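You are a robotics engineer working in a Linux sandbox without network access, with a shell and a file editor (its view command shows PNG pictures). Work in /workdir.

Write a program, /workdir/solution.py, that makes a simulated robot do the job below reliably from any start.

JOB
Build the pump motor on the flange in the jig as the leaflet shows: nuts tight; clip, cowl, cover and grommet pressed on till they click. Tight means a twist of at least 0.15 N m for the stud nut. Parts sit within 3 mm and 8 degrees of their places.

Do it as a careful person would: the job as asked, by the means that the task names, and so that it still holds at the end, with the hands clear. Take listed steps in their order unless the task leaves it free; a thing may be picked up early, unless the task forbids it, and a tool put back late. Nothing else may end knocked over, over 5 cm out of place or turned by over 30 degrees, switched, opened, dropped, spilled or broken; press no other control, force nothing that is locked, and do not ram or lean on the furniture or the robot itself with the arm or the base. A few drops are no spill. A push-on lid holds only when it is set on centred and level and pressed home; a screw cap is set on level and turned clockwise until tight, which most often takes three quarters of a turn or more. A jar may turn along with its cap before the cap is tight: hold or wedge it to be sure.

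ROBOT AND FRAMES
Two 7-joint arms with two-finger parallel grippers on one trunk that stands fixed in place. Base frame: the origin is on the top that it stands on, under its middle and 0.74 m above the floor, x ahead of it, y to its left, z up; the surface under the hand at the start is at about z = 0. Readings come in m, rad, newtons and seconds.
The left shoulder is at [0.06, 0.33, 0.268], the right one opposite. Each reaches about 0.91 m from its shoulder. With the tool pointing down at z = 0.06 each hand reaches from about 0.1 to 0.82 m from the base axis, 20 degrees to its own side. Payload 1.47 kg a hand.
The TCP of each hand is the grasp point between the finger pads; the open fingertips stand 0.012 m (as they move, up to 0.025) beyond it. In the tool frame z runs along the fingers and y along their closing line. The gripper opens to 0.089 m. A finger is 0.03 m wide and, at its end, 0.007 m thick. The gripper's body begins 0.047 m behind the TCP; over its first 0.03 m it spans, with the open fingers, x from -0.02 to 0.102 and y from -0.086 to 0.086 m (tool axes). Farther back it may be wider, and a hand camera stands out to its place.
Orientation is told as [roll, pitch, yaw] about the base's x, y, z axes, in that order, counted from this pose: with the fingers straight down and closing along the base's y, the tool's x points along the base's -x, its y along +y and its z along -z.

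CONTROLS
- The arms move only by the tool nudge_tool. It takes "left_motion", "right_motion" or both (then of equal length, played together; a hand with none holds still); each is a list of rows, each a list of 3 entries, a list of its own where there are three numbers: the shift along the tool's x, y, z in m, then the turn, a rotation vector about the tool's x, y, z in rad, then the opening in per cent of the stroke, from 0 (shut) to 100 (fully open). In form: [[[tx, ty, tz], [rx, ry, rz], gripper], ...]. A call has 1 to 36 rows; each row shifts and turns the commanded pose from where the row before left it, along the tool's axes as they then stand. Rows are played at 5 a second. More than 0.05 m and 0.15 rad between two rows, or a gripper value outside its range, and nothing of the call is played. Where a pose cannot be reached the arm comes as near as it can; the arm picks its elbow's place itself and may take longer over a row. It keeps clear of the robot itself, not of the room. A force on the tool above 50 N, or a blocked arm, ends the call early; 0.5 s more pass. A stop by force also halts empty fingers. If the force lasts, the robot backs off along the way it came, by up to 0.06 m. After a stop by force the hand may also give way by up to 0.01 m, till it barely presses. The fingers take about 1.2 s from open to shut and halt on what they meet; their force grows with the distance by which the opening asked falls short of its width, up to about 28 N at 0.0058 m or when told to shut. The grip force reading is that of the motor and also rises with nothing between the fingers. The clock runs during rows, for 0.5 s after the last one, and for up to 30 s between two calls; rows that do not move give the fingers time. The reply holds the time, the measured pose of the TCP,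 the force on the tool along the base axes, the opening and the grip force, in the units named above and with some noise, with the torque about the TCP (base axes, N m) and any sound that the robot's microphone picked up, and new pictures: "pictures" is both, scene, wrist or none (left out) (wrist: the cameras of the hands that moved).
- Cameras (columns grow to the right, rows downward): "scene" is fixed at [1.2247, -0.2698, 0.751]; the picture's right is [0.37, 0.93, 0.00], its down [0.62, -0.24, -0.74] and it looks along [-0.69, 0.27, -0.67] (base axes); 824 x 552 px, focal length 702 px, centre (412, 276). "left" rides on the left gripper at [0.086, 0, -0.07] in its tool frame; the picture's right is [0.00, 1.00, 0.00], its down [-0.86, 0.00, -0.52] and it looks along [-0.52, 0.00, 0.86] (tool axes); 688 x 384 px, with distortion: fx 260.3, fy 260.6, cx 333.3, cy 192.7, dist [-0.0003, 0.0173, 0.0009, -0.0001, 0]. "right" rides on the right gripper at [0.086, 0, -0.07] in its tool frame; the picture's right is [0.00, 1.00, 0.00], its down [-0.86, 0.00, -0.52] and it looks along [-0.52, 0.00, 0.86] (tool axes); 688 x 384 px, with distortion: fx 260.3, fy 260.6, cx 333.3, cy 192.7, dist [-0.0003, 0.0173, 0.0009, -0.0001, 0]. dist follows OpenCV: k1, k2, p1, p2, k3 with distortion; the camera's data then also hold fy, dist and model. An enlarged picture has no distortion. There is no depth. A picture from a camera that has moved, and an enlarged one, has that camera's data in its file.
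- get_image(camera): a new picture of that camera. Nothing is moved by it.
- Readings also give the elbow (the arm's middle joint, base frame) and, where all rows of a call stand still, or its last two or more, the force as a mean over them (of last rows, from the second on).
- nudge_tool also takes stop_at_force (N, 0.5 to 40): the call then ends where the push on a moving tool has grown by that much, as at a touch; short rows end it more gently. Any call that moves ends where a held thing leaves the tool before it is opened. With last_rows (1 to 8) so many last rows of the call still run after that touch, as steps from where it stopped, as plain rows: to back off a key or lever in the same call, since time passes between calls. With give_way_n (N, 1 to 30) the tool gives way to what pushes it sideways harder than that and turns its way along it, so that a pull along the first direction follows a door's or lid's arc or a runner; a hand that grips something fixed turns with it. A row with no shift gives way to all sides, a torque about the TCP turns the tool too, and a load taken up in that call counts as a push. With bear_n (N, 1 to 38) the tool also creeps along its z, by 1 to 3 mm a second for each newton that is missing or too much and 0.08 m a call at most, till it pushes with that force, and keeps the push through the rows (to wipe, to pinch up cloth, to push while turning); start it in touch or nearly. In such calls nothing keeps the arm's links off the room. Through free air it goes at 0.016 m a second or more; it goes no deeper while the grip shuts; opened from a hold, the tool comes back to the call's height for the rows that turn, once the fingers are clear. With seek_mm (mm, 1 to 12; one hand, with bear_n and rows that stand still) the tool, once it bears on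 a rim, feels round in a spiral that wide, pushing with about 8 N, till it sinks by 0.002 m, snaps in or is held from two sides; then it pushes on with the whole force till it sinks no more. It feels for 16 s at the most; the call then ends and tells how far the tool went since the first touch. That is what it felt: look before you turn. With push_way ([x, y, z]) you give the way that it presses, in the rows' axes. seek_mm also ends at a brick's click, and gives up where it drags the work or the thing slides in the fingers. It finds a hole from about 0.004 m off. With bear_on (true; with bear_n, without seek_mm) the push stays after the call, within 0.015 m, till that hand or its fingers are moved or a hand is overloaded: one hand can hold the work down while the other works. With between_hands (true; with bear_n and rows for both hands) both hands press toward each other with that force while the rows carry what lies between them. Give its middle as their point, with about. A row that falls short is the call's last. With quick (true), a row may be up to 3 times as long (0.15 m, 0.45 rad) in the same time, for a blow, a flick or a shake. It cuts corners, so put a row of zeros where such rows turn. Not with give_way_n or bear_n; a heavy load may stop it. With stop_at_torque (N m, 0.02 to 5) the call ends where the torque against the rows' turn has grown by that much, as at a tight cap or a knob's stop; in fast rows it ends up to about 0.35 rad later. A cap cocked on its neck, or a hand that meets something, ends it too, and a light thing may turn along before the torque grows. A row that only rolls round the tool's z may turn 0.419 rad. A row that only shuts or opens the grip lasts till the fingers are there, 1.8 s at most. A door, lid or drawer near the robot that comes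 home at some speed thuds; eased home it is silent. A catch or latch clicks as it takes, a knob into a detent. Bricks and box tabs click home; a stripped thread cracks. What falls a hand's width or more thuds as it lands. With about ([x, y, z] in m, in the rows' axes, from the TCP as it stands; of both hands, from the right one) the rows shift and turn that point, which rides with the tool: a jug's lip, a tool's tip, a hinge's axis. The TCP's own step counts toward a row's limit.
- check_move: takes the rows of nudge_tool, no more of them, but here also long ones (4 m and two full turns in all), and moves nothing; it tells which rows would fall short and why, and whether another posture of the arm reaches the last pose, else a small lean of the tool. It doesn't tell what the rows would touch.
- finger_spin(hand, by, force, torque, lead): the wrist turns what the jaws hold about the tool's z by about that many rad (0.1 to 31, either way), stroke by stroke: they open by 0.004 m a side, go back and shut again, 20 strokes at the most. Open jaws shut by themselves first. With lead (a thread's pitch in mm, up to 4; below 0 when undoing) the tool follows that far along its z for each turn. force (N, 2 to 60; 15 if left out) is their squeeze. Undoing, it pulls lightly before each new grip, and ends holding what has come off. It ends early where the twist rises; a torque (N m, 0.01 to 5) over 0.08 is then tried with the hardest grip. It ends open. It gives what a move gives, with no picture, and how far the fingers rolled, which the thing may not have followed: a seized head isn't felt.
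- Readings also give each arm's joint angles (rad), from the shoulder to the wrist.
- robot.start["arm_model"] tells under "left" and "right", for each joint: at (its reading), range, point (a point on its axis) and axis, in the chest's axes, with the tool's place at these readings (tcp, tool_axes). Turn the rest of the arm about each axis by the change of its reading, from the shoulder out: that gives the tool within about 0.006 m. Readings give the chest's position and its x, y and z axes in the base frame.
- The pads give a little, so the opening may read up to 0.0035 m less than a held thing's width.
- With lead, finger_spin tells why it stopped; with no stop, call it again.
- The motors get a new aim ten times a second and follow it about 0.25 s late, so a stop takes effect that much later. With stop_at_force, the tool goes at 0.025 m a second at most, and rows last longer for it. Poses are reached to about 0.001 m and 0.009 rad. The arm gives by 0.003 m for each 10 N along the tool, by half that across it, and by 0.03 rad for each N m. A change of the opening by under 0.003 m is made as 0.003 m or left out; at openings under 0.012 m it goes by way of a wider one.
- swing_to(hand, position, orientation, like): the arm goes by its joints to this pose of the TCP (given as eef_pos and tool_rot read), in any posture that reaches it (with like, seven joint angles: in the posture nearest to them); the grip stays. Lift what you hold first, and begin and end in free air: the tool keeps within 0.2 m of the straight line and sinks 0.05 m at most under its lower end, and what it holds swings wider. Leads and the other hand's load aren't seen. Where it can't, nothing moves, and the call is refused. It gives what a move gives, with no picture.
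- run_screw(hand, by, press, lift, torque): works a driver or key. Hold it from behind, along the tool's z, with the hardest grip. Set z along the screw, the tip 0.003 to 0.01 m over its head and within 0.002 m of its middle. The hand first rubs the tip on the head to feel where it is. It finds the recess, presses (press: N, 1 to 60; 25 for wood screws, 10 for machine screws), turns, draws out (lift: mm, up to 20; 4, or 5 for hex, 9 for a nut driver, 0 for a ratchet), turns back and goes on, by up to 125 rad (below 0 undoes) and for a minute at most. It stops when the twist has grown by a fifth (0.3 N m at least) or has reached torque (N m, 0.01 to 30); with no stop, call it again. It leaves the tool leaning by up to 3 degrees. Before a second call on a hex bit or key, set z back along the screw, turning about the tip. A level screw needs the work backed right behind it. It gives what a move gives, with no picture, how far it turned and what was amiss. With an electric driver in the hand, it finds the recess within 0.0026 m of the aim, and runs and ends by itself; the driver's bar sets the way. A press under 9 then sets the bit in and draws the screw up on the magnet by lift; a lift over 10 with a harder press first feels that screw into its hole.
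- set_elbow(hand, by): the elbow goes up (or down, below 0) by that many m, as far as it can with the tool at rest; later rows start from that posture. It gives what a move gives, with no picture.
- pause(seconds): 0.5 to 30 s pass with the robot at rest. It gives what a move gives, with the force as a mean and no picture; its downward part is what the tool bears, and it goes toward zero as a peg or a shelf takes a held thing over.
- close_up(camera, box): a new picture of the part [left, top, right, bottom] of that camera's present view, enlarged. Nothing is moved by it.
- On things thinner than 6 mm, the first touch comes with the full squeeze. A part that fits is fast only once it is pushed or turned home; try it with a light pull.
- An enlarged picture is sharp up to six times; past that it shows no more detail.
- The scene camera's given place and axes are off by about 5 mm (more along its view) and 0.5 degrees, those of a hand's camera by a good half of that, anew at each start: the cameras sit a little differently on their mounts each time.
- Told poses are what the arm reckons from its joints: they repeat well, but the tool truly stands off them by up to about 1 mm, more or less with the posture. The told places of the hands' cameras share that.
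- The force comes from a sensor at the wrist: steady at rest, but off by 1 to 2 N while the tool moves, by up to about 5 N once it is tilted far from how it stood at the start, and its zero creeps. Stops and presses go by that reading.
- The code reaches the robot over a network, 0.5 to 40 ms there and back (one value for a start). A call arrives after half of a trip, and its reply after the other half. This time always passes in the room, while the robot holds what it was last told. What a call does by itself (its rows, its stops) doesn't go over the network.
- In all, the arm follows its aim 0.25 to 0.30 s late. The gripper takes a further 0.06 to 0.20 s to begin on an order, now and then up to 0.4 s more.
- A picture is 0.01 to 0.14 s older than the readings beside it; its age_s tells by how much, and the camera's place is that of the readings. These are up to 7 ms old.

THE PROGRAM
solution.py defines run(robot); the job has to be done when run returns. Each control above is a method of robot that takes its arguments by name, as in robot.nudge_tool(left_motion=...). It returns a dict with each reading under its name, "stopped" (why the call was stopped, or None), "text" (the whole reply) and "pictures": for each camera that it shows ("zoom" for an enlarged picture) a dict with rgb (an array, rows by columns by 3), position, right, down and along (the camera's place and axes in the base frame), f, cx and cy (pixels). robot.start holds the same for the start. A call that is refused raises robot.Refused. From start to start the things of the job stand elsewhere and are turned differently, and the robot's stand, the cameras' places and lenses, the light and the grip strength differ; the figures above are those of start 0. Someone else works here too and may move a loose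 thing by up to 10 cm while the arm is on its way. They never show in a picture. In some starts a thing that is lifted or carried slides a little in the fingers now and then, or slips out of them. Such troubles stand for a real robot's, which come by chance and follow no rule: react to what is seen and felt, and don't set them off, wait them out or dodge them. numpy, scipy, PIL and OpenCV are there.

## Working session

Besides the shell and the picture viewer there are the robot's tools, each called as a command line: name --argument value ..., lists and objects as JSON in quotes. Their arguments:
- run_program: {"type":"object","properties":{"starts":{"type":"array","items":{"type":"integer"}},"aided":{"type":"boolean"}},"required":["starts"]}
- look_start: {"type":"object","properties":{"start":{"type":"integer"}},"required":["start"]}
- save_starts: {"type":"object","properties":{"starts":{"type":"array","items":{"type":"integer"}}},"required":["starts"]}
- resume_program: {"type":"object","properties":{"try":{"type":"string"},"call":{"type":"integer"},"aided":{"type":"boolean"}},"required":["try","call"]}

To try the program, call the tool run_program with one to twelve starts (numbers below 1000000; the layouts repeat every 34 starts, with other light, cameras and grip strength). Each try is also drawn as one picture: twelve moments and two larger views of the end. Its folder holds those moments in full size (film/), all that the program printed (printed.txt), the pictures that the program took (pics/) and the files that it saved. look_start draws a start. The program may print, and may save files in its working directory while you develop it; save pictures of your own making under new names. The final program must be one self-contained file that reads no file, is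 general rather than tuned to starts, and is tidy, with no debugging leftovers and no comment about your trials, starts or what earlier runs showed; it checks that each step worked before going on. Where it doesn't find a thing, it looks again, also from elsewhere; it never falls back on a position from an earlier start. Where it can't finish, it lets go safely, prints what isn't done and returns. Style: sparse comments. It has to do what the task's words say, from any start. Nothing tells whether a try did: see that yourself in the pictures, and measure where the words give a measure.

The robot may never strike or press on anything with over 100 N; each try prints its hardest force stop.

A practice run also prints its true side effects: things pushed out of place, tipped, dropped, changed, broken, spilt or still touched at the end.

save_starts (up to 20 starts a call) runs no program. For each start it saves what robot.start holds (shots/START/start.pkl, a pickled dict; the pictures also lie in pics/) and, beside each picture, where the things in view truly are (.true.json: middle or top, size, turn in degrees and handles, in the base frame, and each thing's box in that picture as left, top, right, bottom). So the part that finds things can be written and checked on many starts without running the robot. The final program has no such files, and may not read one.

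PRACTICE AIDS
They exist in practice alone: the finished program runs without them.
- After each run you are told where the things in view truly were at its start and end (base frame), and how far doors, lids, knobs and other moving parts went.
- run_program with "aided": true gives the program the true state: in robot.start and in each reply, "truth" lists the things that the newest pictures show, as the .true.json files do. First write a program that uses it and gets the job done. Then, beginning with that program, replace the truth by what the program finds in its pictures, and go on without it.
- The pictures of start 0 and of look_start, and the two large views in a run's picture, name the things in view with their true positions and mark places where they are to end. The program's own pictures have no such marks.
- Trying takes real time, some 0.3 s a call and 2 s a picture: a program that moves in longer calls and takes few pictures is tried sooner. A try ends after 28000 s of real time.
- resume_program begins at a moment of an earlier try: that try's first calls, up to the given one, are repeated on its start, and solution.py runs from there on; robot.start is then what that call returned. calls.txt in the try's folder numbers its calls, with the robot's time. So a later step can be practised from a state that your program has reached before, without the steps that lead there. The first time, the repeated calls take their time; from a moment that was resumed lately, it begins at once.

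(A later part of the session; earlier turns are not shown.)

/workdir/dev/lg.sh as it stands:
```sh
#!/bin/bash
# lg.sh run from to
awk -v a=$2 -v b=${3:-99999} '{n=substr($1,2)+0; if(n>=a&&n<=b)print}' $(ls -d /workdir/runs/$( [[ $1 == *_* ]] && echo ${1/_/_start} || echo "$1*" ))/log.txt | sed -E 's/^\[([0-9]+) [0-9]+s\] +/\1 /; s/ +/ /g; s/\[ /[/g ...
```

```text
[526 1258s] examine nut [536.74 -50.2   10.32] score 0.58 [542.6  -49.54  10.6 ] lean 90.01 bottom -0.5
[526 1259s] shift nut right tilt 7.51 22.2 9
[539 1277s] set down nut [546.97 -48.1   30.55] lean 77.35 
[556 1309s] examine nut [538.17 -43.35   8.15] score 0.57 [543.36 -46.01  11.71] lean 90.3 bottom 0.58
[556 1310s] shift nut right tilt 0.3 22.2 9
[569 1326s] set down nut [555.71 -60.29  25.24] lean 27.0 
[668 1715s]   pressed seal 139.2 -> 116.7 of 116 force 1.9 []
[705 1766s]   pressed fan 124.68 -> 124.48 of 124 force 9.5 []
[743 1829s]   pressed clip 138.45 -> 136.85 of 136.7 force 23.0 ['snap']
[776 1884s]   pressed cowl 108.56 -> 107.06 of 108 force 15.8 ['snap']
[810 1930s]   pressed connector 60.91 -> 60.81 of 62.2 force 10.1 []
[849 2001s]   pressed capacitor 62.77 -> 62.57 of 63.3 force 8.7 []
[892 2141s]   pressed cover 87.15 -> 85.75 of 86 force 23.7 ['snap']
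[932 2206s]   pressed grommet 107.27 -> 105.67 of 106 force 16.3 ['snap']
The pump motor is built.
[935 2213s] END 1564.5

start 106: the program ran to its end; ended at 1338 s after 767 calls; force stops 0; side effects: none; picture: runs/050_start106/film.png
truly, at the start (base frame, m): motor bearing middle [0.271, -0.199, 0.004], turned -172.0 degrees; motor stator middle [0.219, -0.003, 0.03], turned -16.0 degrees; motor rotor middle [0.241, 0.141, 0.066], turned -146.0 degrees; motor bearing middle [0.131, 0.092, 0.004], turned 66.0 degrees; bearing spacer middle [0.162, 0.138, 0.004], turned -8.0 degrees; rear shield middle [0.466, -0.231, 0.01], turned 135.0 degrees; dust seal middle [0.475, -0.041, 0.004], turned 44.0 degrees; motor fan middle [0.536, -0.101, 0.006], turned 68.0 degrees; motor capacitor middle [0.292, -0.137, 0.019], turned -6.0 degrees; connector block middle [0.341, 0.173, 0.018], turned 87.0 degrees; stud nut middle [0.409, 0.008, 0.007], turned -32.0 degrees; stud nut middle [0.511, 0.022, 0.007], turned -118.0 degrees; stud nut middle [0.362, 0.019, 0.007], turned -130.0 degrees; fan clip middle [0.353, -0.29, 0.006], turned -121.0 degrees; motor cowl middle [0.418, -0.379, 0.023], turned 73.0 degrees; box cover middle [0.614, -0.366, 0.013], turned -56.0 degrees
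truly, at the end (base frame, m): motor bearing middle [0.389, -0.106, 0.046], turned -156.0 degrees; motor stator middle [0.376, -0.12, 0.072], turned -44.0 degrees; rear shield middle [0.398, -0.098, 0.106], turned -44.0 degrees; dust seal middle [0.389, -0.107, 0.12], turned 13.0 degrees; motor fan middle [0.389, -0.106, 0.13], turned 99.0 degrees; motor capacitor middle [0.344, -0.139, 0.082], turned -127.0 degrees; connector block middle [0.36, -0.154, 0.081], turned 135.0 degrees; stud nut middle [0.422, -0.138, 0.115], turned 1.0 degrees; stud nut middle [0.421, -0.073, 0.115], turned 178.0 degrees; stud nut middle [0.356, -0.074, 0.115], turned -174.0 degrees; fan clip middle [0.389, -0.106, 0.143], turned -92.0 degrees; motor cowl middle [0.389, -0.107, 0.131], turned 104.0 degrees; box cover middle [0.351, -0.145, 0.099], turned -45.0 degrees; cable grommet middle [0.351, -0.145, 0.114], turned -57.0 degrees
[64 116s] survey []
[98 154s]   pressed bearing 45.29 -> 42.29 of 42 force 29.2 []
[127 193s]   pressed stator 42.76 -> 42.76 of 42 force 2.0 []
[163 243s]   pressed rotor 12.31 -> 12.31 of 12 force 7.8 []
[197 294s]   pressed bearing 96.26 -> 96.26 of 96 force 8.4 []
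[230 345s]   pressed spacer 104.22 -> 104.02 of 104 force 8.1 []
[271 413s]   pressed shield 102.45 -> 96.35 of 96 force 30.9 []
[470 1462s]   pressed seal 116.41 -> 116.21 of 116 force 10.5 []
[503 1508s]   pressed fan 124.28 -> 124.08 of 124 force 8.1 []
[539 1565s]   pressed clip 137.69 -> 136.59 of 136.7 force 16.5 ['snap']
[572 1617s]   pressed cowl 109.24 -> 107.64 of 108 force 23.4 ['snap']
[613 1762s]   pressed connector 61.64 -> 61.54 of 62.2 force 8.6 []
Setback at the capacitor: the capacitor is not where it was.
[629 1798s] examine capacitor [ 290.76 -230.25   11.12] score 0.53 [ 288.92 -230.81   10.29] lean 89.57 bottom 0.1
[629 1798s] shift capacitor right tilt 59.57 20.5 18.7
[643 1817s] set down capacitor [ 484.6  -259.05   33.4 ] lean 0.0 
[687 1885s]   pressed capacitor 63.41 -> 63.21 of 63.3 force 9.3 []
[727 2027s]   pressed cover 87.6 -> 86.0 of 86 force 24.7 ['snap']
[764 2081s]   pressed grommet 107.96 -> 106.46 of 106 force 24.0 ['snap']
The pump motor is built.
[767 2088s] END 1338.1

start 110: the program ran to its end; ended at 1577 s after 950 calls; force stops 0; side effects: none; picture: runs/050_start110/film.png
truly, at the start (base frame, m): motor bearing middle [0.106, -0.167, 0.004], turned -132.0 degrees; motor stator middle [0.125, 0.088, 0.03], turned -144.0 degrees; motor rotor middle [0.561, -0.199, 0.066], turned 47.0 degrees; motor bearing middle [0.472, -0.014, 0.004], turned 138.0 degrees; bearing spacer middle [0.368, -0.323, 0.004], turned -99.0 degrees; rear shield middle [0.68, -0.178, 0.01], turned -118.0 degrees; dust seal middle [0.217, 0.059, 0.004], turned 149.0 degrees; motor fan middle [0.253, -0.018, 0.006], turned 141.0 degrees; motor capacitor middle [0.298, 0.054, 0.019], turned -67.0 degrees; connector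 block middle [0.19, -0.038, 0.018], turned 157.0 degrees; stud nut middle [0.408, -0.041, 0.007], turned 101.0 degrees; stud nut middle [0.291, -0.082, 0.007], turned -102.0 degrees; stud nut middle [0.599, -0.378, 0.007], turned -130.0 degrees; fan clip middle [0.188, -0.203, 0.006], turned 1.0 degrees; motor cowl middle [0.503, -0.261, 0.023], turned -106.0 degrees; box cover middle [0.169, -0.301, 0.013], turned -147.0 degrees
truly, at the end (base frame, m): motor stator middle [0.375, -0.19, 0.072], turned -45.0 degrees; motor rotor middle [0.388, -0.177, 0.078], turned 78.0 degrees; motor bearing middle [0.389, -0.176, 0.046], turned 138.0 degrees; bearing spacer middle [0.389, -0.176, 0.108], turned -67.0 degrees; rear shield middle [0.397, -0.168, 0.106], turned -45.0 degrees; dust seal middle [0.388, -0.177, 0.12], turned 105.0 degrees; motor fan middle [0.389, -0.176, 0.13], turned 112.0 degrees; motor capacitor middle [0.343, -0.208, 0.082], turned -110.0 degrees; connector block middle [0.357, -0.224, 0.081], turned -45.0 degrees; stud nut middle [0.356, -0.144, 0.115], turned 14.0 degrees; stud nut middle [0.421, -0.209, 0.115], turned -67.0 degrees; stud nut middle [0.421, -0.144, 0.115], turned -138.0 degrees; fan clip middle [0.388, -0.177, 0.143], turned 2.0 degrees; motor cowl middle [0.388, -0.177, 0.131], turned -106.0 degrees; box cover middle [0.349, -0.215, 0.099], turned 134.0 degrees; cable grommet middle [0.349, -0.215, 0.114], turned 101.0 degrees
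[63 113s] survey []
[100 149s]   pressed bearing 45.31 -> 42.71 of 42 force 28.5 []
Setback at the stator: the stator slipped out of the right hand.
[126 311s] examine stator [107.71 109.08  38.33] score 0.49 [113.6  111.04  29.81] lean 0.4 bottom -0.55
Setback at the stator: the stator has shifted in the fingers.
[142 343s] set down stator [173.39 221.76  44.36] lean 0.0 
Setback at the stator: the right hand is stopped on its way.
[170 485s] examine stator [189.46 184.82  39.13] score 0.55 [189.23 191.43  29.7 ] lean 0.12 bottom -0.38
Setback at the stator: the stator cannot be put in as it is held.
[185 516s] set down stator [175.43 218.23  42.  ] lean 0.0 
Setback at the stator: the stator cannot be put in as it is held.
[209 547s] set down stator [176.3  217.52  40.76] lean 0.0 
Setback at the stator: the stator slipped out of the left hand.
[243 656s] examine stator [210.85 197.97  41.4 ] score 0.57 [189.81 201.9   30.85] lean 0.32 bottom 0.55
[302 741s]   pressed stator 42.12 -> 42.12 of 42 force 1.9 []
[335 782s]   pressed rotor 11.55 -> 11.45 of 12 force 8.5 []
[388 847s]   pressed bearing 137.28 -> 94.68 of 96 force 23.7 []
[422 893s]   pressed spacer 104.34 -> 104.14 of 104 force 9.4 []
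[465 952s]   pressed shield 98.01 -> 96.71 of 96 force 13.6 []
[666 2057s]   pressed seal 140.76 -> 116.76 of 116 force 24.4 []
[699 2101s]   pressed fan 124.71 -> 124.51 of 124 force 8.7 []
[733 2148s]   pressed clip 135.83 -> 135.53 of 136.7 force 8.4 ['snap']
[767 2201s]   pressed cowl 109.14 -> 107.44 of 108 force 29.9 ['snap']
[807 2359s]   pressed connector 61.86 -> 61.56 of 62.2 force 10.2 []
[844 2413s]   pressed capacitor 63.69 -> 63.49 of 63.3 force 8.6 []
[846 2420s] shift cover left tilt 14.9 33 5
[862 2437s] set down cover [ 198.34 -100.55   30.53] lean 0.0 
[909 2528s]   pressed cover 85.14 -> 85.04 of 86 force 9.0 ['snap']
[947 2597s]   pressed grommet 108.56 -> 106.86 of 106 force 22.4 ['snap']
The pump motor is built.
[950 2604s] END 1577.0

start 112: the program ran to its end; ended at 1296 s after 796 calls; force stops 0; side effects: none; picture: runs/050_start112/film.png
truly, at the start (base frame, m): motor bearing middle [0.691, 0.235, 0.004], turned 78.0 degrees; motor stator middle [0.573, 0.357, 0.03], turned -133.0 degrees; motor rotor middle [0.691, 0.352, 0.066], turned 57.0 degrees; motor bearing middle [0.516, 0.25, 0.004], turned 75.0 degrees; bearing spacer middle [0.363, 0.321, 0.004], turned 142.0 degrees; rear shield middle [0.318, -0.046, 0.01], turned -17.0 degrees; dust seal middle [0.42, 0.355, 0.004], turned -20.0 degrees; motor fan middle [0.256, 0.153, 0.006], turned -121.0 degrees; motor capacitor middle [0.489, 0.205, 0.019], turned -5.0 degrees; connector block middle [0.342, 0.283, 0.018], turned 150.0 degrees; stud nut middle [0.146, 0.071, 0.007], turned 135.0 degrees; stud nut middle [0.203, 0.117, 0.007], turned 158.0 degrees; stud nut middle [0.482, 0.011, 0.007], turned -146.0 degrees; fan clip middle [0.074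, 0.055, 0.006], turned -122.0 degrees; motor cowl middle [0.241, 0.386, 0.023], turned 135.0 degrees; box cover middle [0.385, -0.225, 0.013], turned -30.0 degrees
truly, at the end (base frame, m): motor bearing middle [0.388, 0.177, 0.1], turned 34.0 degrees; motor stator middle [0.374, 0.19, 0.072], turned -134.0 degrees; motor rotor middle [0.389, 0.177, 0.078], turned 73.0 degrees; motor bearing middle [0.388, 0.176, 0.046], turned 29.0 degrees; bearing spacer middle [0.389, 0.176, 0.108], turned 113.0 degrees; rear shield middle [0.397, 0.168, 0.106], turned -135.0 degrees; dust seal middle [0.389, 0.177, 0.12], turned -50.0 degrees; motor capacitor middle [0.355, 0.221, 0.082], turned 69.0 degrees; connector block middle [0.34, 0.206, 0.081], turned -135.0 degrees; stud nut middle [0.421, 0.144, 0.115], turned 47.0 degrees; stud nut middle [0.421, 0.209, 0.115], turned 113.0 degrees; stud nut middle [0.356, 0.144, 0.115], turned -135.0 degrees; motor cowl middle [0.388, 0.177, 0.131], turned 150.0 degrees; box cover middle [0.349, 0.215, 0.099], turned 45.0 degrees; cable grommet middle [0.349, 0.215, 0.114], turned 164.0 degrees; pump motor leaflet middle [0.6, -0.06, 0.133], turned -136.0 degrees
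[82 132s] survey []
[116 165s]   pressed bearing 46.01 -> 42.91 of 42 force 36.7 []
[176 240s]   pressed stator 42.25 -> 42.25 of 42 force 1.9 []
[208 285s]   pressed rotor 12.31 -> 12.31 of 12 force 10.3 []
[264 358s]   pressed bearing 140.26 -> 95.86 of 96 force 36.7 []
[298 406s]   pressed spacer 104.16 -> 103.96 of 104 force 8.8 []
[341 478s]   pressed shield 96.56 -> 96.36 of 96 force 9.0 []
[548 1572s]   pressed seal 118.17 -> 116.57 of 116 force 23.4 []
[581 1622s]   pressed fan 124.39 -> 124.19 of 124 force 8.6 []
[619 1685s]   pressed clip 137.74 -> 135.94 of 136.7 force 28.5 ['snap']
[654 1739s]   pressed cowl 109.42 -> 107.62 of 108 force 30.6 ['snap']
[688 1787s]   pressed connector 62.01 -> 62.01 of 62.2 force 9.1 []
[721 1839s]   pressed capacitor 63.86 -> 63.66 of 63.3 force 8.8 []
[757 1898s]   pressed cover 87.27 -> 85.87 of 86 force 17.2 ['snap']
[793 1951s]   pressed grommet 107.6 -> 106.0 of 106 force 23.7 ['snap']
The pump motor is built.
[796 1959s] END 1295.7

start 113: the program ran to its end; ended at 1389 s after 823 calls; force stops 0; side effects: none; picture: runs/050_start113/film.png
truly, at the start (base frame, m): motor bearing middle [0.297, 0.112, 0.004], turned -31.0 degrees; motor stator middle [0.17, 0.081, 0.03], turned -46.0 degrees; motor rotor middle [0.231, -0.221, 0.066], turned 20.0 degrees; motor bearing middle [0.195, -0.283, 0.004], turned -59.0 degrees; bearing spacer middle [0.216, 0.189, 0.004], turned -99.0 degrees; rear shield middle [0.488, -0.229, 0.01], turned -93.0 degrees; dust seal middle [0.428, 0.085, 0.004], turned 108.0 degrees; motor fan middle [0.544, -0.475, 0.006], turned 52.0 degrees; motor capacitor middle [0.445, 0.035, 0.019], turned -172.0 degrees; connector block middle [0.409, 0.251, 0.018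], turned 152.0 degrees; stud nut middle [0.131, -0.098, 0.007], turned 24.0 degrees; stud nut middle [0.162, -0.04, 0.007], turned -142.0 degrees; stud nut middle [0.28, -0.054, 0.007], turned 17.0 degrees; fan clip middle [0.36, -0.396, 0.006], turned -163.0 degrees; motor cowl middle [0.554, -0.105, 0.023], turned 50.0 degrees; box cover middle [0.416, -0.327, 0.013], turned 118.0 degrees
truly, at the end (base frame, m): motor bearing middle [0.389, -0.107, 0.046], turned -45.0 degrees; motor stator middle [0.375, -0.12, 0.072], turned -45.0 degrees; motor rotor middle [0.388, -0.107, 0.078], turned 33.0 degrees; rear shield middle [0.397, -0.098, 0.106], turned -45.0 degrees; dust seal middle [0.388, -0.107, 0.12], turned 61.0 degrees; motor fan middle [0.388, -0.107, 0.13], turned 126.0 degrees; motor capacitor middle [0.343, -0.138, 0.082], turned -18.0 degrees; connector block middle [0.359, -0.154, 0.081], turned 135.0 degrees; stud nut middle [0.422, -0.074, 0.115], turned 26.0 degrees; stud nut middle [0.356, -0.074, 0.115], turned 61.0 degrees; stud nut middle [0.421, -0.139, 0.115], turned 66.0 degrees; fan clip middle [0.388, -0.107, 0.143], turned -73.0 degrees; motor cowl middle [0.388, -0.107, 0.131], turned 95.0 degrees; box cover middle [0.35, -0.145, 0.099], turned -46.0 degrees; cable grommet middle [0.35, -0.145, 0.114], turned 155.0 degrees; pump motor leaflet middle [0.624, 0.104, 0.133], turned -48.0 degrees
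[69 119s] survey []
Setback at the lower bearing: the bearing is not where it was.
[85 151s] examine bearing [310.21  41.96   5.37] score 0.64 [309.04  44.36   4.26] lean 0.04 bottom 0.26
[114 185s]   pressed bearing 42.09 -> 41.99 of 42 force 7.6 []
[176 265s]   pressed stator 41.84 -> 41.84 of 42 force 2.6 []
[210 311s]   pressed rotor 11.88 -> 11.78 of 12 force 9.6 []
Setback at the upper bearing: the left hand is stopped on its way.
[229 340s] examine bearing [ 194.76 -283.17    5.18] score 0.71 [ 194.88 -283.01    4.33] lean 0.58 bottom 0.2
Setback at the upper bearing: the left hand is stopped on its way.
[248 375s] examine bearing [ 193.76 -282.88    4.65] score 0.7 [ 194.57 -282.52    4.59] lean 0.27 bottom 0.53
[298 438s]   pressed bearing 139.99 -> 96.19 of 96 force 29.1 []
[332 482s]   pressed spacer 103.42 -> 103.32 of 104 force 8.4 []
[364 530s]   pressed shield 96.12 -> 96.02 of 96 force 8.6 []
[561 1592s]   pressed seal 117.02 -> 116.82 of 116 force 13.0 []
[596 1653s]   pressed fan 125.36 -> 124.86 of 124 force 27.4 []
[634 1717s]   pressed clip 138.94 -> 137.34 of 136.7 force 22.4 ['snap']
[671 1781s]   pressed cowl 109.61 -> 107.91 of 108 force 16.8 ['snap']
[711 1904s]   pressed connector 61.77 -> 61.77 of 62.2 force 9.9 []
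[744 1960s]   pressed capacitor 63.59 -> 63.39 of 63.3 force 8.2 []
[785 2120s]   pressed cover 87.73 -> 86.33 of 86 force 24.4 ['snap']
[820 2177s]   pressed grommet 107.85 -> 106.15 of 106 force 31.5 ['snap']
The pump motor is built.
[823 2186s] END 1388.6

start 114: the program ran to its end; ended at 1489 s after 842 calls; force stops 0; side effects: none; picture: runs/050_start114/film.png
truly, at the start (base frame, m): motor bearing middle [0.752, -0.114, 0.004], turned -180.0 degrees; motor stator middle [0.837, 0.014, 0.03], turned -8.0 degrees; motor rotor middle [0.6, -0.136, 0.066], turned -121.0 degrees; motor bearing middle [0.435, 0.186, 0.004], turned -97.0 degrees; bearing spacer middle [0.725, -0.2, 0.004], turned 166.0 degrees; rear shield middle [0.267, -0.123, 0.01], turned -4.0 degrees; dust seal middle [0.647, 0.014, 0.004], turned -15.0 degrees; motor fan middle [0.467, 0.099, 0.006], turned 120.0 degrees; motor capacitor middle [0.619, -0.063, 0.019], turned 10.0 degrees; connector block middle [0.5, -0.125, 0.018], turned 172.0 degrees; stud nut middle [0.504, -0.066, 0.007], turned 116.0 degrees; stud nut middle [0.398, -0.208, 0.007], turned 79.0 degrees; stud nut middle [0.519, -0.002, 0.007], turned 101.0 degrees; fan clip middle [0.029, -0.234, 0.006], turned -100.0 degrees; motor cowl middle [0.25, 0.01, 0.023], turned 1.0 degrees; box cover middle [0.321, 0.14, 0.013], turned -10.0 degrees
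truly, at the end (base frame, m): motor bearing middle [0.4, -0.05, 0.1], turned -102.0 degrees; motor stator middle [0.4, -0.031, 0.072], turned -180.0 degrees; motor rotor middle [0.4, -0.049, 0.078], turned -120.0 degrees; motor bearing middle [0.4, -0.049, 0.046], turned -97.0 degrees; bearing spacer middle [0.4, -0.05, 0.108], turned -102.0 degrees; rear shield middle [0.399, -0.062, 0.106], turned 179.0 degrees; dust seal middle [0.4, -0.049, 0.12], turned -72.0 degrees; motor fan middle [0.4, -0.049, 0.13], turned 90.0 degrees; motor capacitor middle [0.408, 0.004, 0.082], turned 57.0 degrees; connector block middle [0.388, 0.005, 0.081], turned 0.0 degrees; stud nut middle [0.353, -0.05, 0.115], turned 133.0 degrees; stud nut middle [0.399, -0.096, 0.115], turned 49.0 degrees; stud nut middle [0.445, -0.05, 0.115], turned 50.0 degrees; motor cowl middle [0.4, -0.049, 0.131], turned -14.0 degrees; box cover middle [0.4, 0.005, 0.099], turned 0.0 degrees; cable grommet middle [0.4, 0.005, 0.114], turned -117.0 degrees
[63 111s] survey []
[100 154s]   pressed bearing 45.11 -> 42.11 of 42 force 22.8 []
[102 163s] shift stator left tilt 44.69 62 49.5
[118 182s] set down stator [547.77 248.64  73.15] lean 0.0 
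[154 240s]   pressed stator 42.66 -> 42.46 of 42 force 2.5 []
[191 293s]   pressed rotor 12.16 -> 12.16 of 12 force 7.6 []
[242 361s]   pressed bearing 138.12 -> 95.72 of 96 force 22.7 []
[274 408s]   pressed spacer 104.24 -> 104.04 of 104 force 9.3 []
[307 463s]   pressed shield 96.56 -> 96.46 of 96 force 9.2 []
[500 1493s]   pressed seal 138.15 -> 116.15 of 116 force 28.3 []
[533 1540s]   pressed fan 124.17 -> 123.97 of 124 force 9.5 []
Setback at the clip: no hand can get at the clip.
[558 1627s] examine clip [   8.19 -270.24    6.28] score 0.4 [  29.13 -233.7     6.28] lean 1.13 bottom 0.1
[558 1630s] shift clip left tilt 28.65 18 3
Setback at the clip: the left arm cannot swing there.
[567 1643s] shift clip left tilt 28.65 18 3
Setback at the clip: the left arm cannot swing there.
[575 1651s] shift clip right tilt 44.69 18 3
[591 1668s] set down clip [205.4 126.8  30.5] lean 0.0 
[634 1729s]   pressed clip 137.65 -> 136.05 of 136.7 force 17.4 ['snap']
Setback at the cowl: the cowl slipped out of the right hand.
[662 1778s] examine cowl [274.74  23.35  23.54] score 0.65 [275.09  20.46  23.08] lean 0.06 bottom 0.04
[691 1825s]   pressed cowl 109.48 -> 108.08 of 108 force 16.8 ['snap']
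[726 1878s]   pressed connector 62.17 -> 62.07 of 62.2 force 9.8 []
[759 1927s]   pressed capacitor 63.54 -> 63.34 of 63.3 force 9.5 []
[799 2067s]   pressed cover 87.66 -> 86.36 of 86 force 23.7 ['snap']
[837 2126s]   pressed grommet 108.3 -> 106.6 of 106 force 23.8 ['snap']
The pump motor is built.
[842 2136s] END 1488.7

start 115: the program ran to its end; ended at 1393 s after 786 calls; force stops 0; side effects: none; picture: runs/050_start115/film.png
truly, at the start (base frame, m): motor bearing middle [0.623, -0.042, 0.004], turned 81.0 degrees; motor stator middle [0.709, -0.159, 0.03], turned -172.0 degrees; motor rotor middle [0.809, -0.062, 0.066], turned 126.0 degrees; motor bearing middle [0.527, 0.165, 0.004], turned 158.0 degrees; bearing spacer middle [0.816, -0.151, 0.004], turned 27.0 degrees; rear shield middle [0.369, -0.038, 0.01], turned -7.0 degrees; dust seal middle [0.712, 0.068, 0.004], turned 158.0 degrees; motor fan middle [0.238, -0.147, 0.006], turned 154.0 degrees; motor capacitor middle [0.45, -0.185, 0.019], turned 50.0 degrees; connector block middle [0.884, -0.27, 0.018], turned -137.0 degrees; stud nut middle [0.755, 0.122, 0.007], turned -113.0 degrees; stud nut middle [0.642, 0.034, 0.007], turned -35.0 degrees; stud nut middle [0.584, -0.174, 0.007], turned -40.0 degrees; fan clip middle [0.387, -0.195, 0.006], turned 29.0 degrees; motor cowl middle [0.196, -0.3, 0.023], turned 75.0 degrees; box cover middle [0.185, 0.176, 0.013], turned 24.0 degrees
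truly, at the end (base frame, m): motor bearing middle [0.5, -0.05, 0.046], turned 52.0 degrees; motor stator middle [0.499, -0.031, 0.072], turned -179.0 degrees; motor rotor middle [0.5, -0.05, 0.078], turned 98.0 degrees; motor bearing middle [0.5, -0.05, 0.1], turned 143.0 degrees; rear shield middle [0.5, -0.062, 0.106], turned 180.0 degrees; dust seal middle [0.499, -0.05, 0.12], turned 173.0 degrees; motor fan middle [0.5, -0.05, 0.13], turned -160.0 degrees; motor capacitor middle [0.508, 0.005, 0.082], turned 32.0 degrees; stud nut middle [0.5, -0.096, 0.115], turned -176.0 degrees; stud nut middle [0.546, -0.05, 0.115], turned 3.0 degrees; stud nut middle [0.454, -0.05, 0.115], turned -40.0 degrees; fan clip middle [0.5, -0.05, 0.143], turned 29.0 degrees; motor cowl middle [0.5, -0.05, 0.131], turned 138.0 degrees; box cover middle [0.499, 0.005, 0.099], turned 1.0 degrees; cable grommet middle [0.499, 0.005, 0.114], turned -15.0 degrees; pump motor leaflet middle [0.551, -0.368, 0.133], turned 175.0 degrees
[61 104s] survey []
[95 144s]   pressed bearing 45.05 -> 42.25 of 42 force 34.3 []
[124 187s]   pressed stator 41.78 -> 41.78 of 42 force 2.2 []
[156 230s]   pressed rotor 12.0 -> 11.9 of 12 force 8.1 []
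[210 299s]   pressed bearing 140.0 -> 96.2 of 96 force 32.7 []
[244 349s]   pressed spacer 104.66 -> 104.46 of 104 force 8.5 []
Setback at the shield: the shield is not where it was.
[261 469s] examine shield [347.88  38.76  12.19] score 0.67 [347.05  40.96  10.17] lean 0.22 bottom 0.13
[297 550s]   pressed shield 97.26 -> 97.56 of 96 force 2.8 []
[487 1626s]   pressed seal 140.77 -> 116.07 of 116 force 26.7 []
[521 1676s]   pressed fan 124.42 -> 124.22 of 124 force 10.0 []
[556 1725s]   pressed clip 138.03 -> 136.73 of 136.7 force 22.0 ['snap']
Setback at the cowl: the left hand is stopped on its way.
[581 1770s] examine cowl [ 194.94 -299.25   17.96] score 0.45 [ 195.04 -299.06   23.49] lean 0.3 bottom 0.33
[609 1817s]   pressed cowl 109.71 -> 107.91 of 108 force 15.8 ['snap']
[611 1827s] shift connector right tilt 60.0 14 18.77
[625 1844s] set down connector [314.5   18.45  25.83] lean 0.0 
[670 2003s]   pressed connector 61.82 -> 61.72 of 62.2 force 8.7 []
[708 2074s]   pressed capacitor 63.76 -> 63.46 of 63.3 force 9.8 []
[748 2172s]   pressed cover 86.82 -> 86.72 of 86 force 9.9 ['snap']
[783 2225s]   pressed grommet 107.84 -> 106.44 of 106 force 30.0 ['snap']
The pump motor is built.
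[786 2234s] END 1392.9

start 117: the program ran to its end; ended at 1297 s after 803 calls; force stops 0; side effects: none; picture: runs/050_start117/film.png
truly, at the start (base frame, m): motor bearing middle [0.181, -0.22, 0.004], turned -112.0 degrees; motor stator middle [0.201, 0.114, 0.03], turned -126.0 degrees; motor rotor middle [0.505, -0.13, 0.066], turned 106.0 degrees; motor bearing middle [0.133, 0.031, 0.004], turned -164.0 degrees; bearing spacer middle [0.312, -0.022, 0.004], turned -9.0 degrees; rear shield middle [0.728, -0.253, 0.01], turned -124.0 degrees; dust seal middle [0.217, -0.124, 0.004], turned -57.0 degrees; motor fan middle [0.278, -0.292, 0.006], turned -168.0 degrees; motor capacitor middle [0.077, 0.147, 0.019], turned -46.0 degrees; connector block middle [0.212, -0.041, 0.018], turned -98.0 degrees; stud nut middle [0.448, -0.078, 0.007], turned 31.0 degrees; stud nut middle [0.354, -0.32, 0.007], turned 115.0 degrees; stud nut middle [0.155, -0.08, 0.007], turned -85.0 degrees; fan clip middle [0.479, -0.332, 0.006], turned -102.0 degrees; motor cowl middle [0.377, -0.4, 0.023], turned -56.0 degrees; box cover middle [0.433, -0.303, 0.013], turned 47.0 degrees
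truly, at the end (base frame, m): motor stator middle [0.339, -0.155, 0.072], turned -46.0 degrees; motor rotor middle [0.353, -0.141, 0.078], turned 107.0 degrees; bearing spacer middle [0.353, -0.141, 0.108], turned -99.0 degrees; rear shield middle [0.362, -0.132, 0.106], turned -45.0 degrees; motor fan middle [0.353, -0.141, 0.13], turned 177.0 degrees; stud nut middle [0.386, -0.174, 0.115], turned 28.0 degrees; stud nut middle [0.321, -0.109, 0.115], turned 94.0 degrees; stud nut middle [0.386, -0.109, 0.115], turned -116.0 degrees; fan clip middle [0.353, -0.141, 0.143], turned -102.0 degrees; motor cowl middle [0.353, -0.141, 0.131], turned 34.0 degrees; box cover middle [0.314, -0.18, 0.099], turned 134.0 degrees; cable grommet middle [0.314, -0.18, 0.114], turned 114.0 degrees; pump motor leaflet middle [0.541, 0.047, 0.133], turned -45.0 degrees
[71 124s] survey []
[107 160s]   pressed bearing 44.93 -> 42.03 of 42 force 35.2 []
[171 242s]   pressed stator 41.76 -> 41.76 of 42 force 3.0 []
Setback at the rotor: the rotor slipped out of the right hand.
[198 316s] examine rotor [ 504.48 -148.22   14.53] score 0.41 [ 495.55 -131.68   66.32] lean 0.25 bottom 0.3
[235 374s]   pressed rotor 12.05 -> 11.75 of 12 force 7.5 []
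[289 437s]   pressed bearing 137.24 -> 95.74 of 96 force 22.3 []
[323 488s]   pressed spacer 103.94 -> 103.74 of 104 force 8.7 []
[358 548s]   pressed shield 96.1 -> 96.0 of 96 force 9.0 []
[544 1561s]   pressed seal 116.92 -> 116.52 of 116 force 8.8 []
[578 1609s]   pressed fan 124.63 -> 124.43 of 124 force 8.8 []
[618 1677s]   pressed clip 137.75 -> 135.85 of 136.7 force 29.2 ['snap']
[651 1726s]   pressed cowl 108.27 -> 106.97 of 108 force 24.9 ['snap']
[689 1801s]   pressed connector 61.15 -> 61.15 of 62.2 force 8.7 []
[724 1857s]   pressed capacitor 62.82 -> 62.72 of 63.3 force 7.4 []
[762 1921s]   pressed cover 86.94 -> 85.84 of 86 force 15.4 ['snap']
[800 1986s]   pressed grommet 107.37 -> 106.17 of 106 force 16.6 ['snap']
The pump motor is built.
[803 1993s] END 1297.3

start 118: the program ran to its end; ended at 1434 s after 825 calls; force stops 0; side effects: none; picture: runs/050_start118/film.png
truly, at the start (base frame, m): motor bearing middle [0.844, -0.037, 0.004], turned -57.0 degrees; motor stator middle [0.728, -0.146, 0.03], turned -84.0 degrees; motor rotor middle [0.663, -0.026, 0.066], turned 156.0 degrees; motor bearing middle [0.611, -0.049, 0.004], turned 9.0 degrees; bearing spacer middle [0.563, -0.21, 0.004], turned -125.0 degrees; rear shield middle [0.308, -0.185, 0.01], turned -155.0 degrees; dust seal middle [0.754, 0.138, 0.004], turned -23.0 degrees; motor fan middle [0.511, 0.183, 0.006], turned 54.0 degrees; motor capacitor middle [0.915, -0.195, 0.019], turned -52.0 degrees; connector block middle [0.596, 0.209, 0.018], turned 56.0 degrees; stud nut middle [0.185, 0.114, 0.007], turned -31.0 degrees; stud nut middle [0.475, -0.233, 0.007], turned -73.0 degrees; stud nut middle [0.443, 0.087, 0.007], turned -23.0 degrees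; fan clip middle [0.077, -0.073, 0.006], turned 35.0 degrees; motor cowl middle [0.372, -0.049, 0.023], turned -139.0 degrees; box cover middle [0.325, 0.054, 0.013], turned 26.0 degrees
truly, at the end (base frame, m): motor stator middle [0.499, -0.031, 0.072], turned 180.0 degrees; motor rotor middle [0.499, -0.05, 0.078], turned 171.0 degrees; motor bearing middle [0.5, -0.05, 0.046], turned -6.0 degrees; bearing spacer middle [0.499, -0.05, 0.108], turned -94.0 degrees; rear shield middle [0.5, -0.063, 0.106], turned -180.0 degrees; dust seal middle [0.499, -0.05, 0.12], turned -52.0 degrees; motor fan middle [0.499, -0.05, 0.13], turned 33.0 degrees; motor capacitor middle [0.509, 0.005, 0.082], turned 37.0 degrees; connector block middle [0.487, 0.005, 0.081], turned 179.0 degrees; stud nut middle [0.499, -0.096, 0.115], turned -123.0 degrees; stud nut middle [0.545, -0.05, 0.115], turned -37.0 degrees; stud nut middle [0.453, -0.05, 0.115], turned -7.0 degrees; motor cowl middle [0.499, -0.05, 0.131], turned -154.0 degrees; box cover middle [0.499, 0.004, 0.099], turned 0.0 degrees; cable grommet middle [0.499, 0.004, 0.114], turned -17.0 degrees; pump motor leaflet middle [0.434, -0.385, 0.133], turned 180.0 degrees
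[66 118s] survey []
[107 158s]   pressed bearing 44.52 -> 41.42 of 42 force 31.5 []
[137 203s]   pressed stator 41.75 -> 41.75 of 42 force 2.5 []
[169 245s]   pressed rotor 11.89 -> 11.79 of 12 force 6.8 []
Setback at the upper bearing: the right hand is stopped on its way.
[188 295s] examine bearing [843.49 -37.7    3.71] score 0.73 [842.61 -37.06   3.41] lean 0.66 bottom -0.74
[188 301s] shift bearing right tilt 44.69 26 3
[204 320s] set down bearing [268.39 147.4   30.08] lean 0.0 
[243 368s]   pressed bearing 95.93 -> 95.83 of 96 force 10.2 []
[276 410s]   pressed spacer 103.73 -> 103.43 of 104 force 8.5 []
[315 470s]   pressed shield 99.45 -> 95.75 of 96 force 23.8 []
[511 1500s]   pressed seal 116.73 -> 116.43 of 116 force 8.6 []
Setback at the fan: the fan is not where it was.
[528 1537s] examine fan [535.42  98.05   6.49] score 0.65 [535.11  97.74   6.92] lean 0.27 bottom 0.8
[558 1588s]   pressed fan 124.59 -> 124.19 of 124 force 8.7 []
Setback at the clip: the clip has shifted in the fingers.
[589 1634s] set down clip [470.42 124.06  29.13] lean 0.0 
[628 1683s]   pressed clip 137.95 -> 136.25 of 136.7 force 22.6 ['snap']
[661 1729s]   pressed cowl 109.57 -> 107.97 of 108 force 25.7 ['snap']
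[694 1778s]   pressed connector 62.2 -> 62.2 of 62.2 force 7.6 []
[696 1786s] shift capacitor right tilt 44.69 20.5 24
[711 1801s] set down capacitor [ 519.91 -200.25   50.73] lean 0.0 
[748 1854s]   pressed capacitor 63.36 -> 63.16 of 63.3 force 8.4 []
[788 1989s]   pressed cover 87.66 -> 86.06 of 86 force 18.2 ['snap']
[822 2042s]   pressed grommet 108.2 -> 106.7 of 106 force 17.7 ['snap']
The pump motor is built.
[825 2049s] END 1434.2

start 119: the program ran to its end; ended at 1541 s after 897 calls; force stops 0; side effects: none; picture: runs/050_start119/film.png
truly, at the start (base frame, m): motor bearing middle [0.495, -0.325, 0.004], turned -105.0 degrees; motor stator middle [0.315, 0.174, 0.03], turned -150.0 degrees; motor rotor middle [0.19, -0.018, 0.066], turned -46.0 degrees; bearing spacer middle [0.472, -0.221, 0.004], turned 78.0 degrees; rear shield middle [0.562, -0.251, 0.01], turned 61.0 degrees; dust seal middle [0.236, -0.362, 0.004], turned -67.0 degrees; motor fan middle [0.463, -0.104, 0.006], turned 143.0 degrees; motor capacitor middle [0.223, -0.138, 0.019], turned -24.0 degrees; connector block middle [0.526, -0.054, 0.018], turned -16.0 degrees; stud nut middle [0.184, -0.32, 0.007], turned 43.0 degrees; stud nut middle [0.459, -0.287, 0.007], turned -48.0 degrees; stud nut middle [0.289, -0.072, 0.007], turned 67.0 degrees; fan clip middle [0.304, -0.251, 0.006], turned 140.0 degrees; motor cowl middle [0.485, -0.539, 0.023], turned -166.0 degrees; box cover middle [0.527, -0.432, 0.013], turned 163.0 degrees; cable grommet middle [0.376, -0.396, 0.008], turned -22.0 degrees
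truly, at the end (base frame, m): motor bearing middle [0.389, -0.177, 0.046], turned -105.0 degrees; motor stator middle [0.375, -0.19, 0.072], turned -45.0 degrees; bearing spacer middle [0.388, -0.177, 0.108], turned 106.0 degrees; rear shield middle [0.397, -0.168, 0.106], turned -45.0 degrees; motor fan middle [0.388, -0.177, 0.13], turned 143.0 degrees; connector block middle [0.358, -0.224, 0.081], turned -46.0 degrees; stud nut middle [0.422, -0.144, 0.115], turned 130.0 degrees; stud nut middle [0.421, -0.21, 0.115], turned 4.0 degrees; stud nut middle [0.356, -0.144, 0.115], turned 13.0 degrees; motor cowl middle [0.388, -0.177, 0.131], turned -107.0 degrees; box cover middle [0.35, -0.215, 0.099], turned 134.0 degrees; cable grommet middle [0.35, -0.215, 0.114], turned -22.0 degrees
[75 132s] survey []
[108 166s]   pressed bearing 45.02 -> 42.02 of 42 force 28.8 []
Setback at the stator: the right hand is stopped on its way.
[128 319s] examine stator [311.26 172.77  30.81] score 0.66 [315.85 172.68  30.18] lean 0.11 bottom 0.08
[156 379s]   pressed stator 42.28 -> 42.28 of 42 force 2.2 []
Setback at the rotor: the rotor slipped out of the right hand.
[185 452s] examine rotor [ 301.81 -105.85   16.24] score 0.49 [ 304.28 -105.75   26.71] lean 69.57 bottom -0.82
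[185 454s] shift rotor right tilt 14.11 32.4 59
Setback at the rotor: the rotor has shifted in the fingers.
[201 479s] set down rotor [227.39  81.81  70.57] lean 0.0 
Setback at the rotor: the rotor is not where it was.
[220 515s] examine rotor [268.24  55.29  14.48] score 0.53 [262.24  44.16  17.34] lean 89.73 bottom 1.22
[220 515s] shift rotor right tilt 29.73 32.4 59
[235 534s] set down rotor [237.18  99.69  61.77] lean 0.0 
[281 597s]   pressed rotor 12.39 -> 12.29 of 12 force 8.3 []
[315 643s]   pressed bearing 96.11 -> 96.11 of 96 force 8.9 []
[353 700s]   pressed spacer 104.81 -> 104.61 of 104 force 8.5 []
[397 767s]   pressed shield 100.58 -> 97.18 of 96 force 2.1 []
Setback at the third nut: the left hand is stopped on its way.
[528 1419s] examine nut [ 184.06 -319.34    7.05] score 0.68 [ 184.26 -319.74    7.69] lean 1.25 bottom 0.54
Setback at the third nut: the left arm finds no free way.
[544 1454s] set down nut [ 198.28 -225.38   38.  ] lean 0.0 
[642 1854s]   pressed seal 138.47 -> 115.67 of 116 force 23.5 []
[676 1907s]   pressed fan 124.47 -> 124.27 of 124 force 9.2 []
[709 1956s]   pressed clip 137.88 -> 136.48 of 136.7 force 17.3 ['snap']
[749 2033s]   pressed cowl 109.44 -> 107.94 of 108 force 23.7 ['snap']
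[783 2080s]   pressed connector 61.51 -> 61.51 of 62.2 force 9.3 []
[816 2123s]   pressed capacitor 62.49 -> 62.29 of 63.3 force 7.8 []
[855 2257s]   pressed cover 87.74 -> 86.54 of 86 force 17.8 ['snap']
[894 2321s]   pressed grommet 107.29 -> 105.89 of 106 force 31.2 ['snap']
The pump motor is built.
[897 2330s] END 1541.3
```

```bash
cd /workdir; W=210 dev/lg.sh 050_102 660 712 | cut -c1-210
```

```text
660 r t 1188.6 p [490.6 -5.1 124.6] err [2. 2.13 6.69] a [0.4 -0.5 -0.] F [0.5 0.1 9.5] w 0.0/22N T [0.03 0.14 0.02]
660 pressed capacitor 63.07 -> 62.87 of 63.3 force 8.7 []
661 r t 1189.3 p [490.4 -5.2 124.8] err [-0.2 -0.1 0.2] a [0. 0. -0.] F [0.3 -0.4 1.7] w 0.0/22N T [0.04 0.12 0.01]
661 STATE 16 call 661 t 1189.3
662 r t 1190.9 p [490.2 -4.6 196.3] err [-0.4 0.5 0.17] a [0.1 -0. -0.] F [0.8 -0.1 0.1] w 0.0/23N T [0.05 0.12 0.01]
662 take cover left tilt 29.79 51.2 13.2 0.05
663 r t 1194.2 p [455.2 -598.8 345.7] err [0.71 1.14 -1.15] a [-0.3 0.1 0.] F [0.8 -0.2 0.4] w 0.0/22N T [0.07 0.12 0.01]
664 l t 1196.4 p [835. 233.2 77.] err [0.52 -0.35 -0.41] a [0.1 0. 0.2] F [-0.5 -0.4 0.9] w 0.0/22N T [0.06 0.01 0.02]
665 l t 1198.2 p [834.8 233.7 77.5] err [0.32 0.15 0.09] a [0.1 0. 0.2] F [-0.6 -0.4 1.2] w 63.3/0N T [0.06 0.04 0.02]
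666 confirm cover 0.6 [831.61 232.21 -0.26] moved [-2.04 -1.1 0.11] 0.0
667 l t 1199.3 p [832.5 232.3 56.] err [0.02 -0.15 -0.15] a [0.1 0. 0.2] F [-0.7 -0.4 0.8] w 63.3/0N T [0.06 0.02 0.02]
668 confirm cover 0.61 [831.69 232.12 -0.32] moved [0.08 -0.09 -0.06] 0.0
669 l t 1200.4 p [832.7 232.3 56.3] err [0.14 -0.06 0.21] a [0.1 0. 0.1] F [-0.3 -0.4 1.2] w 63.3/0N T [0.06 0.08 0.03]
670 l t 1201.9 p [832.7 232.5 31.] err [0.14 0.14 0.76] a [0.1 0. 0.1] F [-0.4 -0.4 1.3] w 63.3/0N T [0.06 0.07 0.02]
671 l t 1203.6 p [832.6 232.6 31.] err [0.04 0.24 0.76] a [0.1 0. 0.1] F [-0.8 -0.4 1.5] w 51.2/27N T [0.07 0.05 0.03]
672 held cover 0.63 0 [0.14 -0.61 0.07] [0.1 -0. -0.17]
673 l t 1205.0 p [832.4 232.4 42.1] err [-0.16 0.04 -0.14] a [0.1 0. 0.1] F [-0.5 -0.4 0.9] w 51.2/27N T [0.06 0.03 0.02]
674 l t 1205.8 p [832.6 232.5 50.2] err [0.04 0.14 -0.04] a [0.1 0. 0.2] F [-0.6 -0.2 0.7] w 51.2/27N T [0.04 0.02 0.01]
675 held cover 0.65 0 [-0.23 0.12 -0.24] [-0.51 -0.3 -0.29]
675 slide 0.84 swing 0.75
676 l t 1207.0 p [832.2 232.6 83.4] err [-0.36 0.24 -0.21] a [0.1 0. 0.1] F [-0.5 -0.4 0.7] w 51.2/27N T [0.06 0.03 0.03]
676 insert cover camera 89.54 merit 6.26
677 l t 1209.5 p [622.8 116.7 133.7] err [0.45 -0.15 0.31] a [-0. -0.1 0.3] F [0.4 0.1 0.1] w 51.2/27N T [-0.01 0.08 0.05]
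678 l t 1210.4 p [622.5 117.1 83.6] err [0.12 0.27 0.2] a [0. -0.2 0.1] F [0.5 0.3 0.5] w 51.2/26N T [-0.07 0.08 0.06]
679 l t 1214.1 p [500. -4.2 143.7] err [0.03 -0.13 0.36] a [-0.1 -0.1 -0.] F [0.4 0.2 0.4] w 51.2/27N T [-0.04 0.07 0.04]
680 jig 0.7 [0.19 0.41 0.99] -0.19
682 held cover 0.75 0 [-0.05 -0.75 0.91] [0.29 -0.28 0.17]
682 slide 1.93 swing 0.68
683 l t 1215.2 p [500.6 -4.1 125.8] err [0.05 0.14 -0.34] a [-0.1 -0.2 0.2] F [0.3 -0.1 0.8] w 51.2/27N T [-0.04 0.08 0.03]
684 l t 1216.6 p [500.6 -4.9 120.9] err [0.05 -0.66 1.76] a [-0.2 -0.2 0.2] F [-0.6 0.5 4.1] w 51.2/27N T [0. 0.12 0.03]
684 lowered 0 [-0.32 -55.02 87.76] release 86
685 l t 1217.7 p [500.3 -4. 118.9] err [-0.25 0.24 -0.24] a [-0.2 -0.2 0.2] F [0.3 0.1 0.5] w 55.5/0N T [-0.02 0.08 0.04]
686 l t 1218.9 p [500.4 -4.5 146.6] err [-0.15 -0.26 -0.36] a [-0.2 -0.2 0.2] F [0.2 0.1 0.1] w 55.5/0N T [0.02 0.06 0.02]
687 l t 1220.2 p [500.4 -4. 197.8] err [-0.15 0.24 -0.51] a [-0.2 -0.1 0.2] F [0.3 0. 0.5] w 55.5/0N T [-0.02 0.05 0.03]
688 l t 1222.1 p [500.8 -4.1 198.5] err [0.25 0.14 0.19] a [-0.2 -0.1 0.2] F [0.3 0.1 0.5] w 0.0/22N T [-0.03 0.06 0.03]
689 l t 1224.0 p [500. -4.8 227.7] err [0.14 0.39 0.28] a [-0. -0.3 -0.1] F [-0.2 -0.3 -0.8] w 0.0/23N T [0.07 -0.01 0.01]
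690 l t 1225.5 p [499.7 -4.2 144.8] err [0.33 0.45 0.21] a [-0. -0.3 -0.1] F [-0.2 -0.4 -0.6] w 0.0/22N T [0.08 -0.01 0.01]
691 l t 1227.2 p [500.2 -4.9 139.9] err [0.83 -0.25 11.58] a [-0. -0.3 0.] F [-0.1 -0.4 -0.8] w 0.0/22N T [0.08 0. 0.01] TOUCH6
692 l t 1227.9 p [499.5 -3.9 139.5] err [0.53 0.01 4.42] a [-0. -0.2 -0.] F [-0.7 0.8 6.8] w 0.0/22N T [0.14 -0.01 0.02]
693 l t 1228.7 p [499.5 -3.9 139.4] err [1.43 -0.97 9.29] a [-0.1 -0.1 -0.] F [-0.4 1.5 12.3] w 0.0/22N T [0.16 0.03 0.01]
694 l t 1229.4 p [499.6 -4.2 139.4] err [2.17 -2.7 14.29] a [-0.3 -0.4 -0.] F [-2.1 1.2 19.6] w 0.0/22N T [0.16 0.04 0.03]
695 l t 1230.2 p [500. -4.7 139.2] err [4.16 -4.37 19.35] a [-0.5 -0.7 -0.1] F [-2. 1.3 25.8] w 0.0/22N T [0.17 0.04 0.01]
696 l t 1230.9 p [499.4 -4.2 139.2] err [5.33 -5.42 24.61] a [-0.8 -1.1 -0.3] F [-2.8 1.6 33.7] w 0.0/22N T [0.18 0.09 0.01]
697 l t 1231.6 p [499.3 -4.1 139.2] err [6.99 -6.62 30.06] a [-1. -1.3 -0.3] F [-2.9 2. 40.2] w 0.0/22N T [0.2 0.07 0.]
698 l t 1232.4 p [499.1 -3.5 139.2] err [7.44 -6.7 31.67] a [-1.2 -1.5 -0.2] F [-3.9 2.3 42.8] w 0.0/22N T [0.19 0.09 0.01]
698 pressed cover 89.58 -> 88.88 of 86 force 43.4 []
699 l t 1233.9 p [498. -3.8 139.9] err [-1.1 -0.3 0.7] a [0.2 0.3 -0.1] F [-0.2 -0.1 0.] w 0.0/22N T [0.07 -0.03 0.01]
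699 TROUBLE the cover is not home
700 l t 1235.3 p [498.4 -3.3 196.5] err [-0.7 0.2 -0.16] a [0.1 0.4 -0.1] F [-0.3 0.2 -1.] w 0.0/22N T [0.01 -0.02 0.01]
701 l t 1236.5 p [498.5 -3.1 247.] err [0.42 0.08 0.49] a [0. -0.2 -0.] F [-0.4 -0.3 -0.7] w 0.0/22N T [0.06 -0.04 0.01]
702 l t 1238.3 p [465.5 -52. 171.8] err [0.16 -0.59 0.04] a [-0.1 0.1 0.1] F [-0.1 0. 2.1] w 0.0/22N T [-0.16 0.16 0.01]
703 l t 1240.2 p [465.5 -51.8 171.4] err [0.16 -0.39 -0.36] a [-0.1 0.1 0.1] F [0. 0. 2.3] w 88.8/0N T [-0.18 0.18 0.01]
705 l t 1242.0 p [508.4 6.7 241.2] err [-0.41 -0.15 0.12] a [-0.1 0.1 -0.1] F [-0.3 -0.1 -0.8] w 88.8/0N T [0.05 -0.02 0.01]
706 l t 1242.9 p [508.8 7. 190.8] err [-0.02 0.16 -0.3] a [-0.1 0.1 0.] F [-0.3 -0.4 -0.8] w 88.8/0N T [0.09 -0.02 0.01]
708 l t 1245.4 p [529.5 -27.4 184.4] err [0.14 -0.23 -0.19] a [-0.1 -0.1 -0.] F [0.1 0.1 -1.] w 88.8/0N T [0.04 0.07 0.02]
709 examine cover [499.86 -5.19 101.1] score 0.52 [499.83 -5.12 95.78] lean 174.55 bottom 82.54
709 shift cover left tilt 50.2 51.2 12.5
710 l t 1276.8 p [529.5 -27.3 184.7] err [0.14 -0.13 0.11] a [-0.1 -0.1 0.1] F [0.5 -0.1 -0.9] w 62.8/0N T [0.07 0.12 0.03]
711 l t 1278.4 p [500.1 -20.1 171.5] err [0.2 -0.08 0.49] a [-0. 0. -0.1] F [1.1 0.4 1.4] w 62.8/0N T [-0.17 0.14 0.14]
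712 confirm cover 0.53 [500.98 -5.17 108.61] moved [0.81 1.09 0.39] -2.5
```

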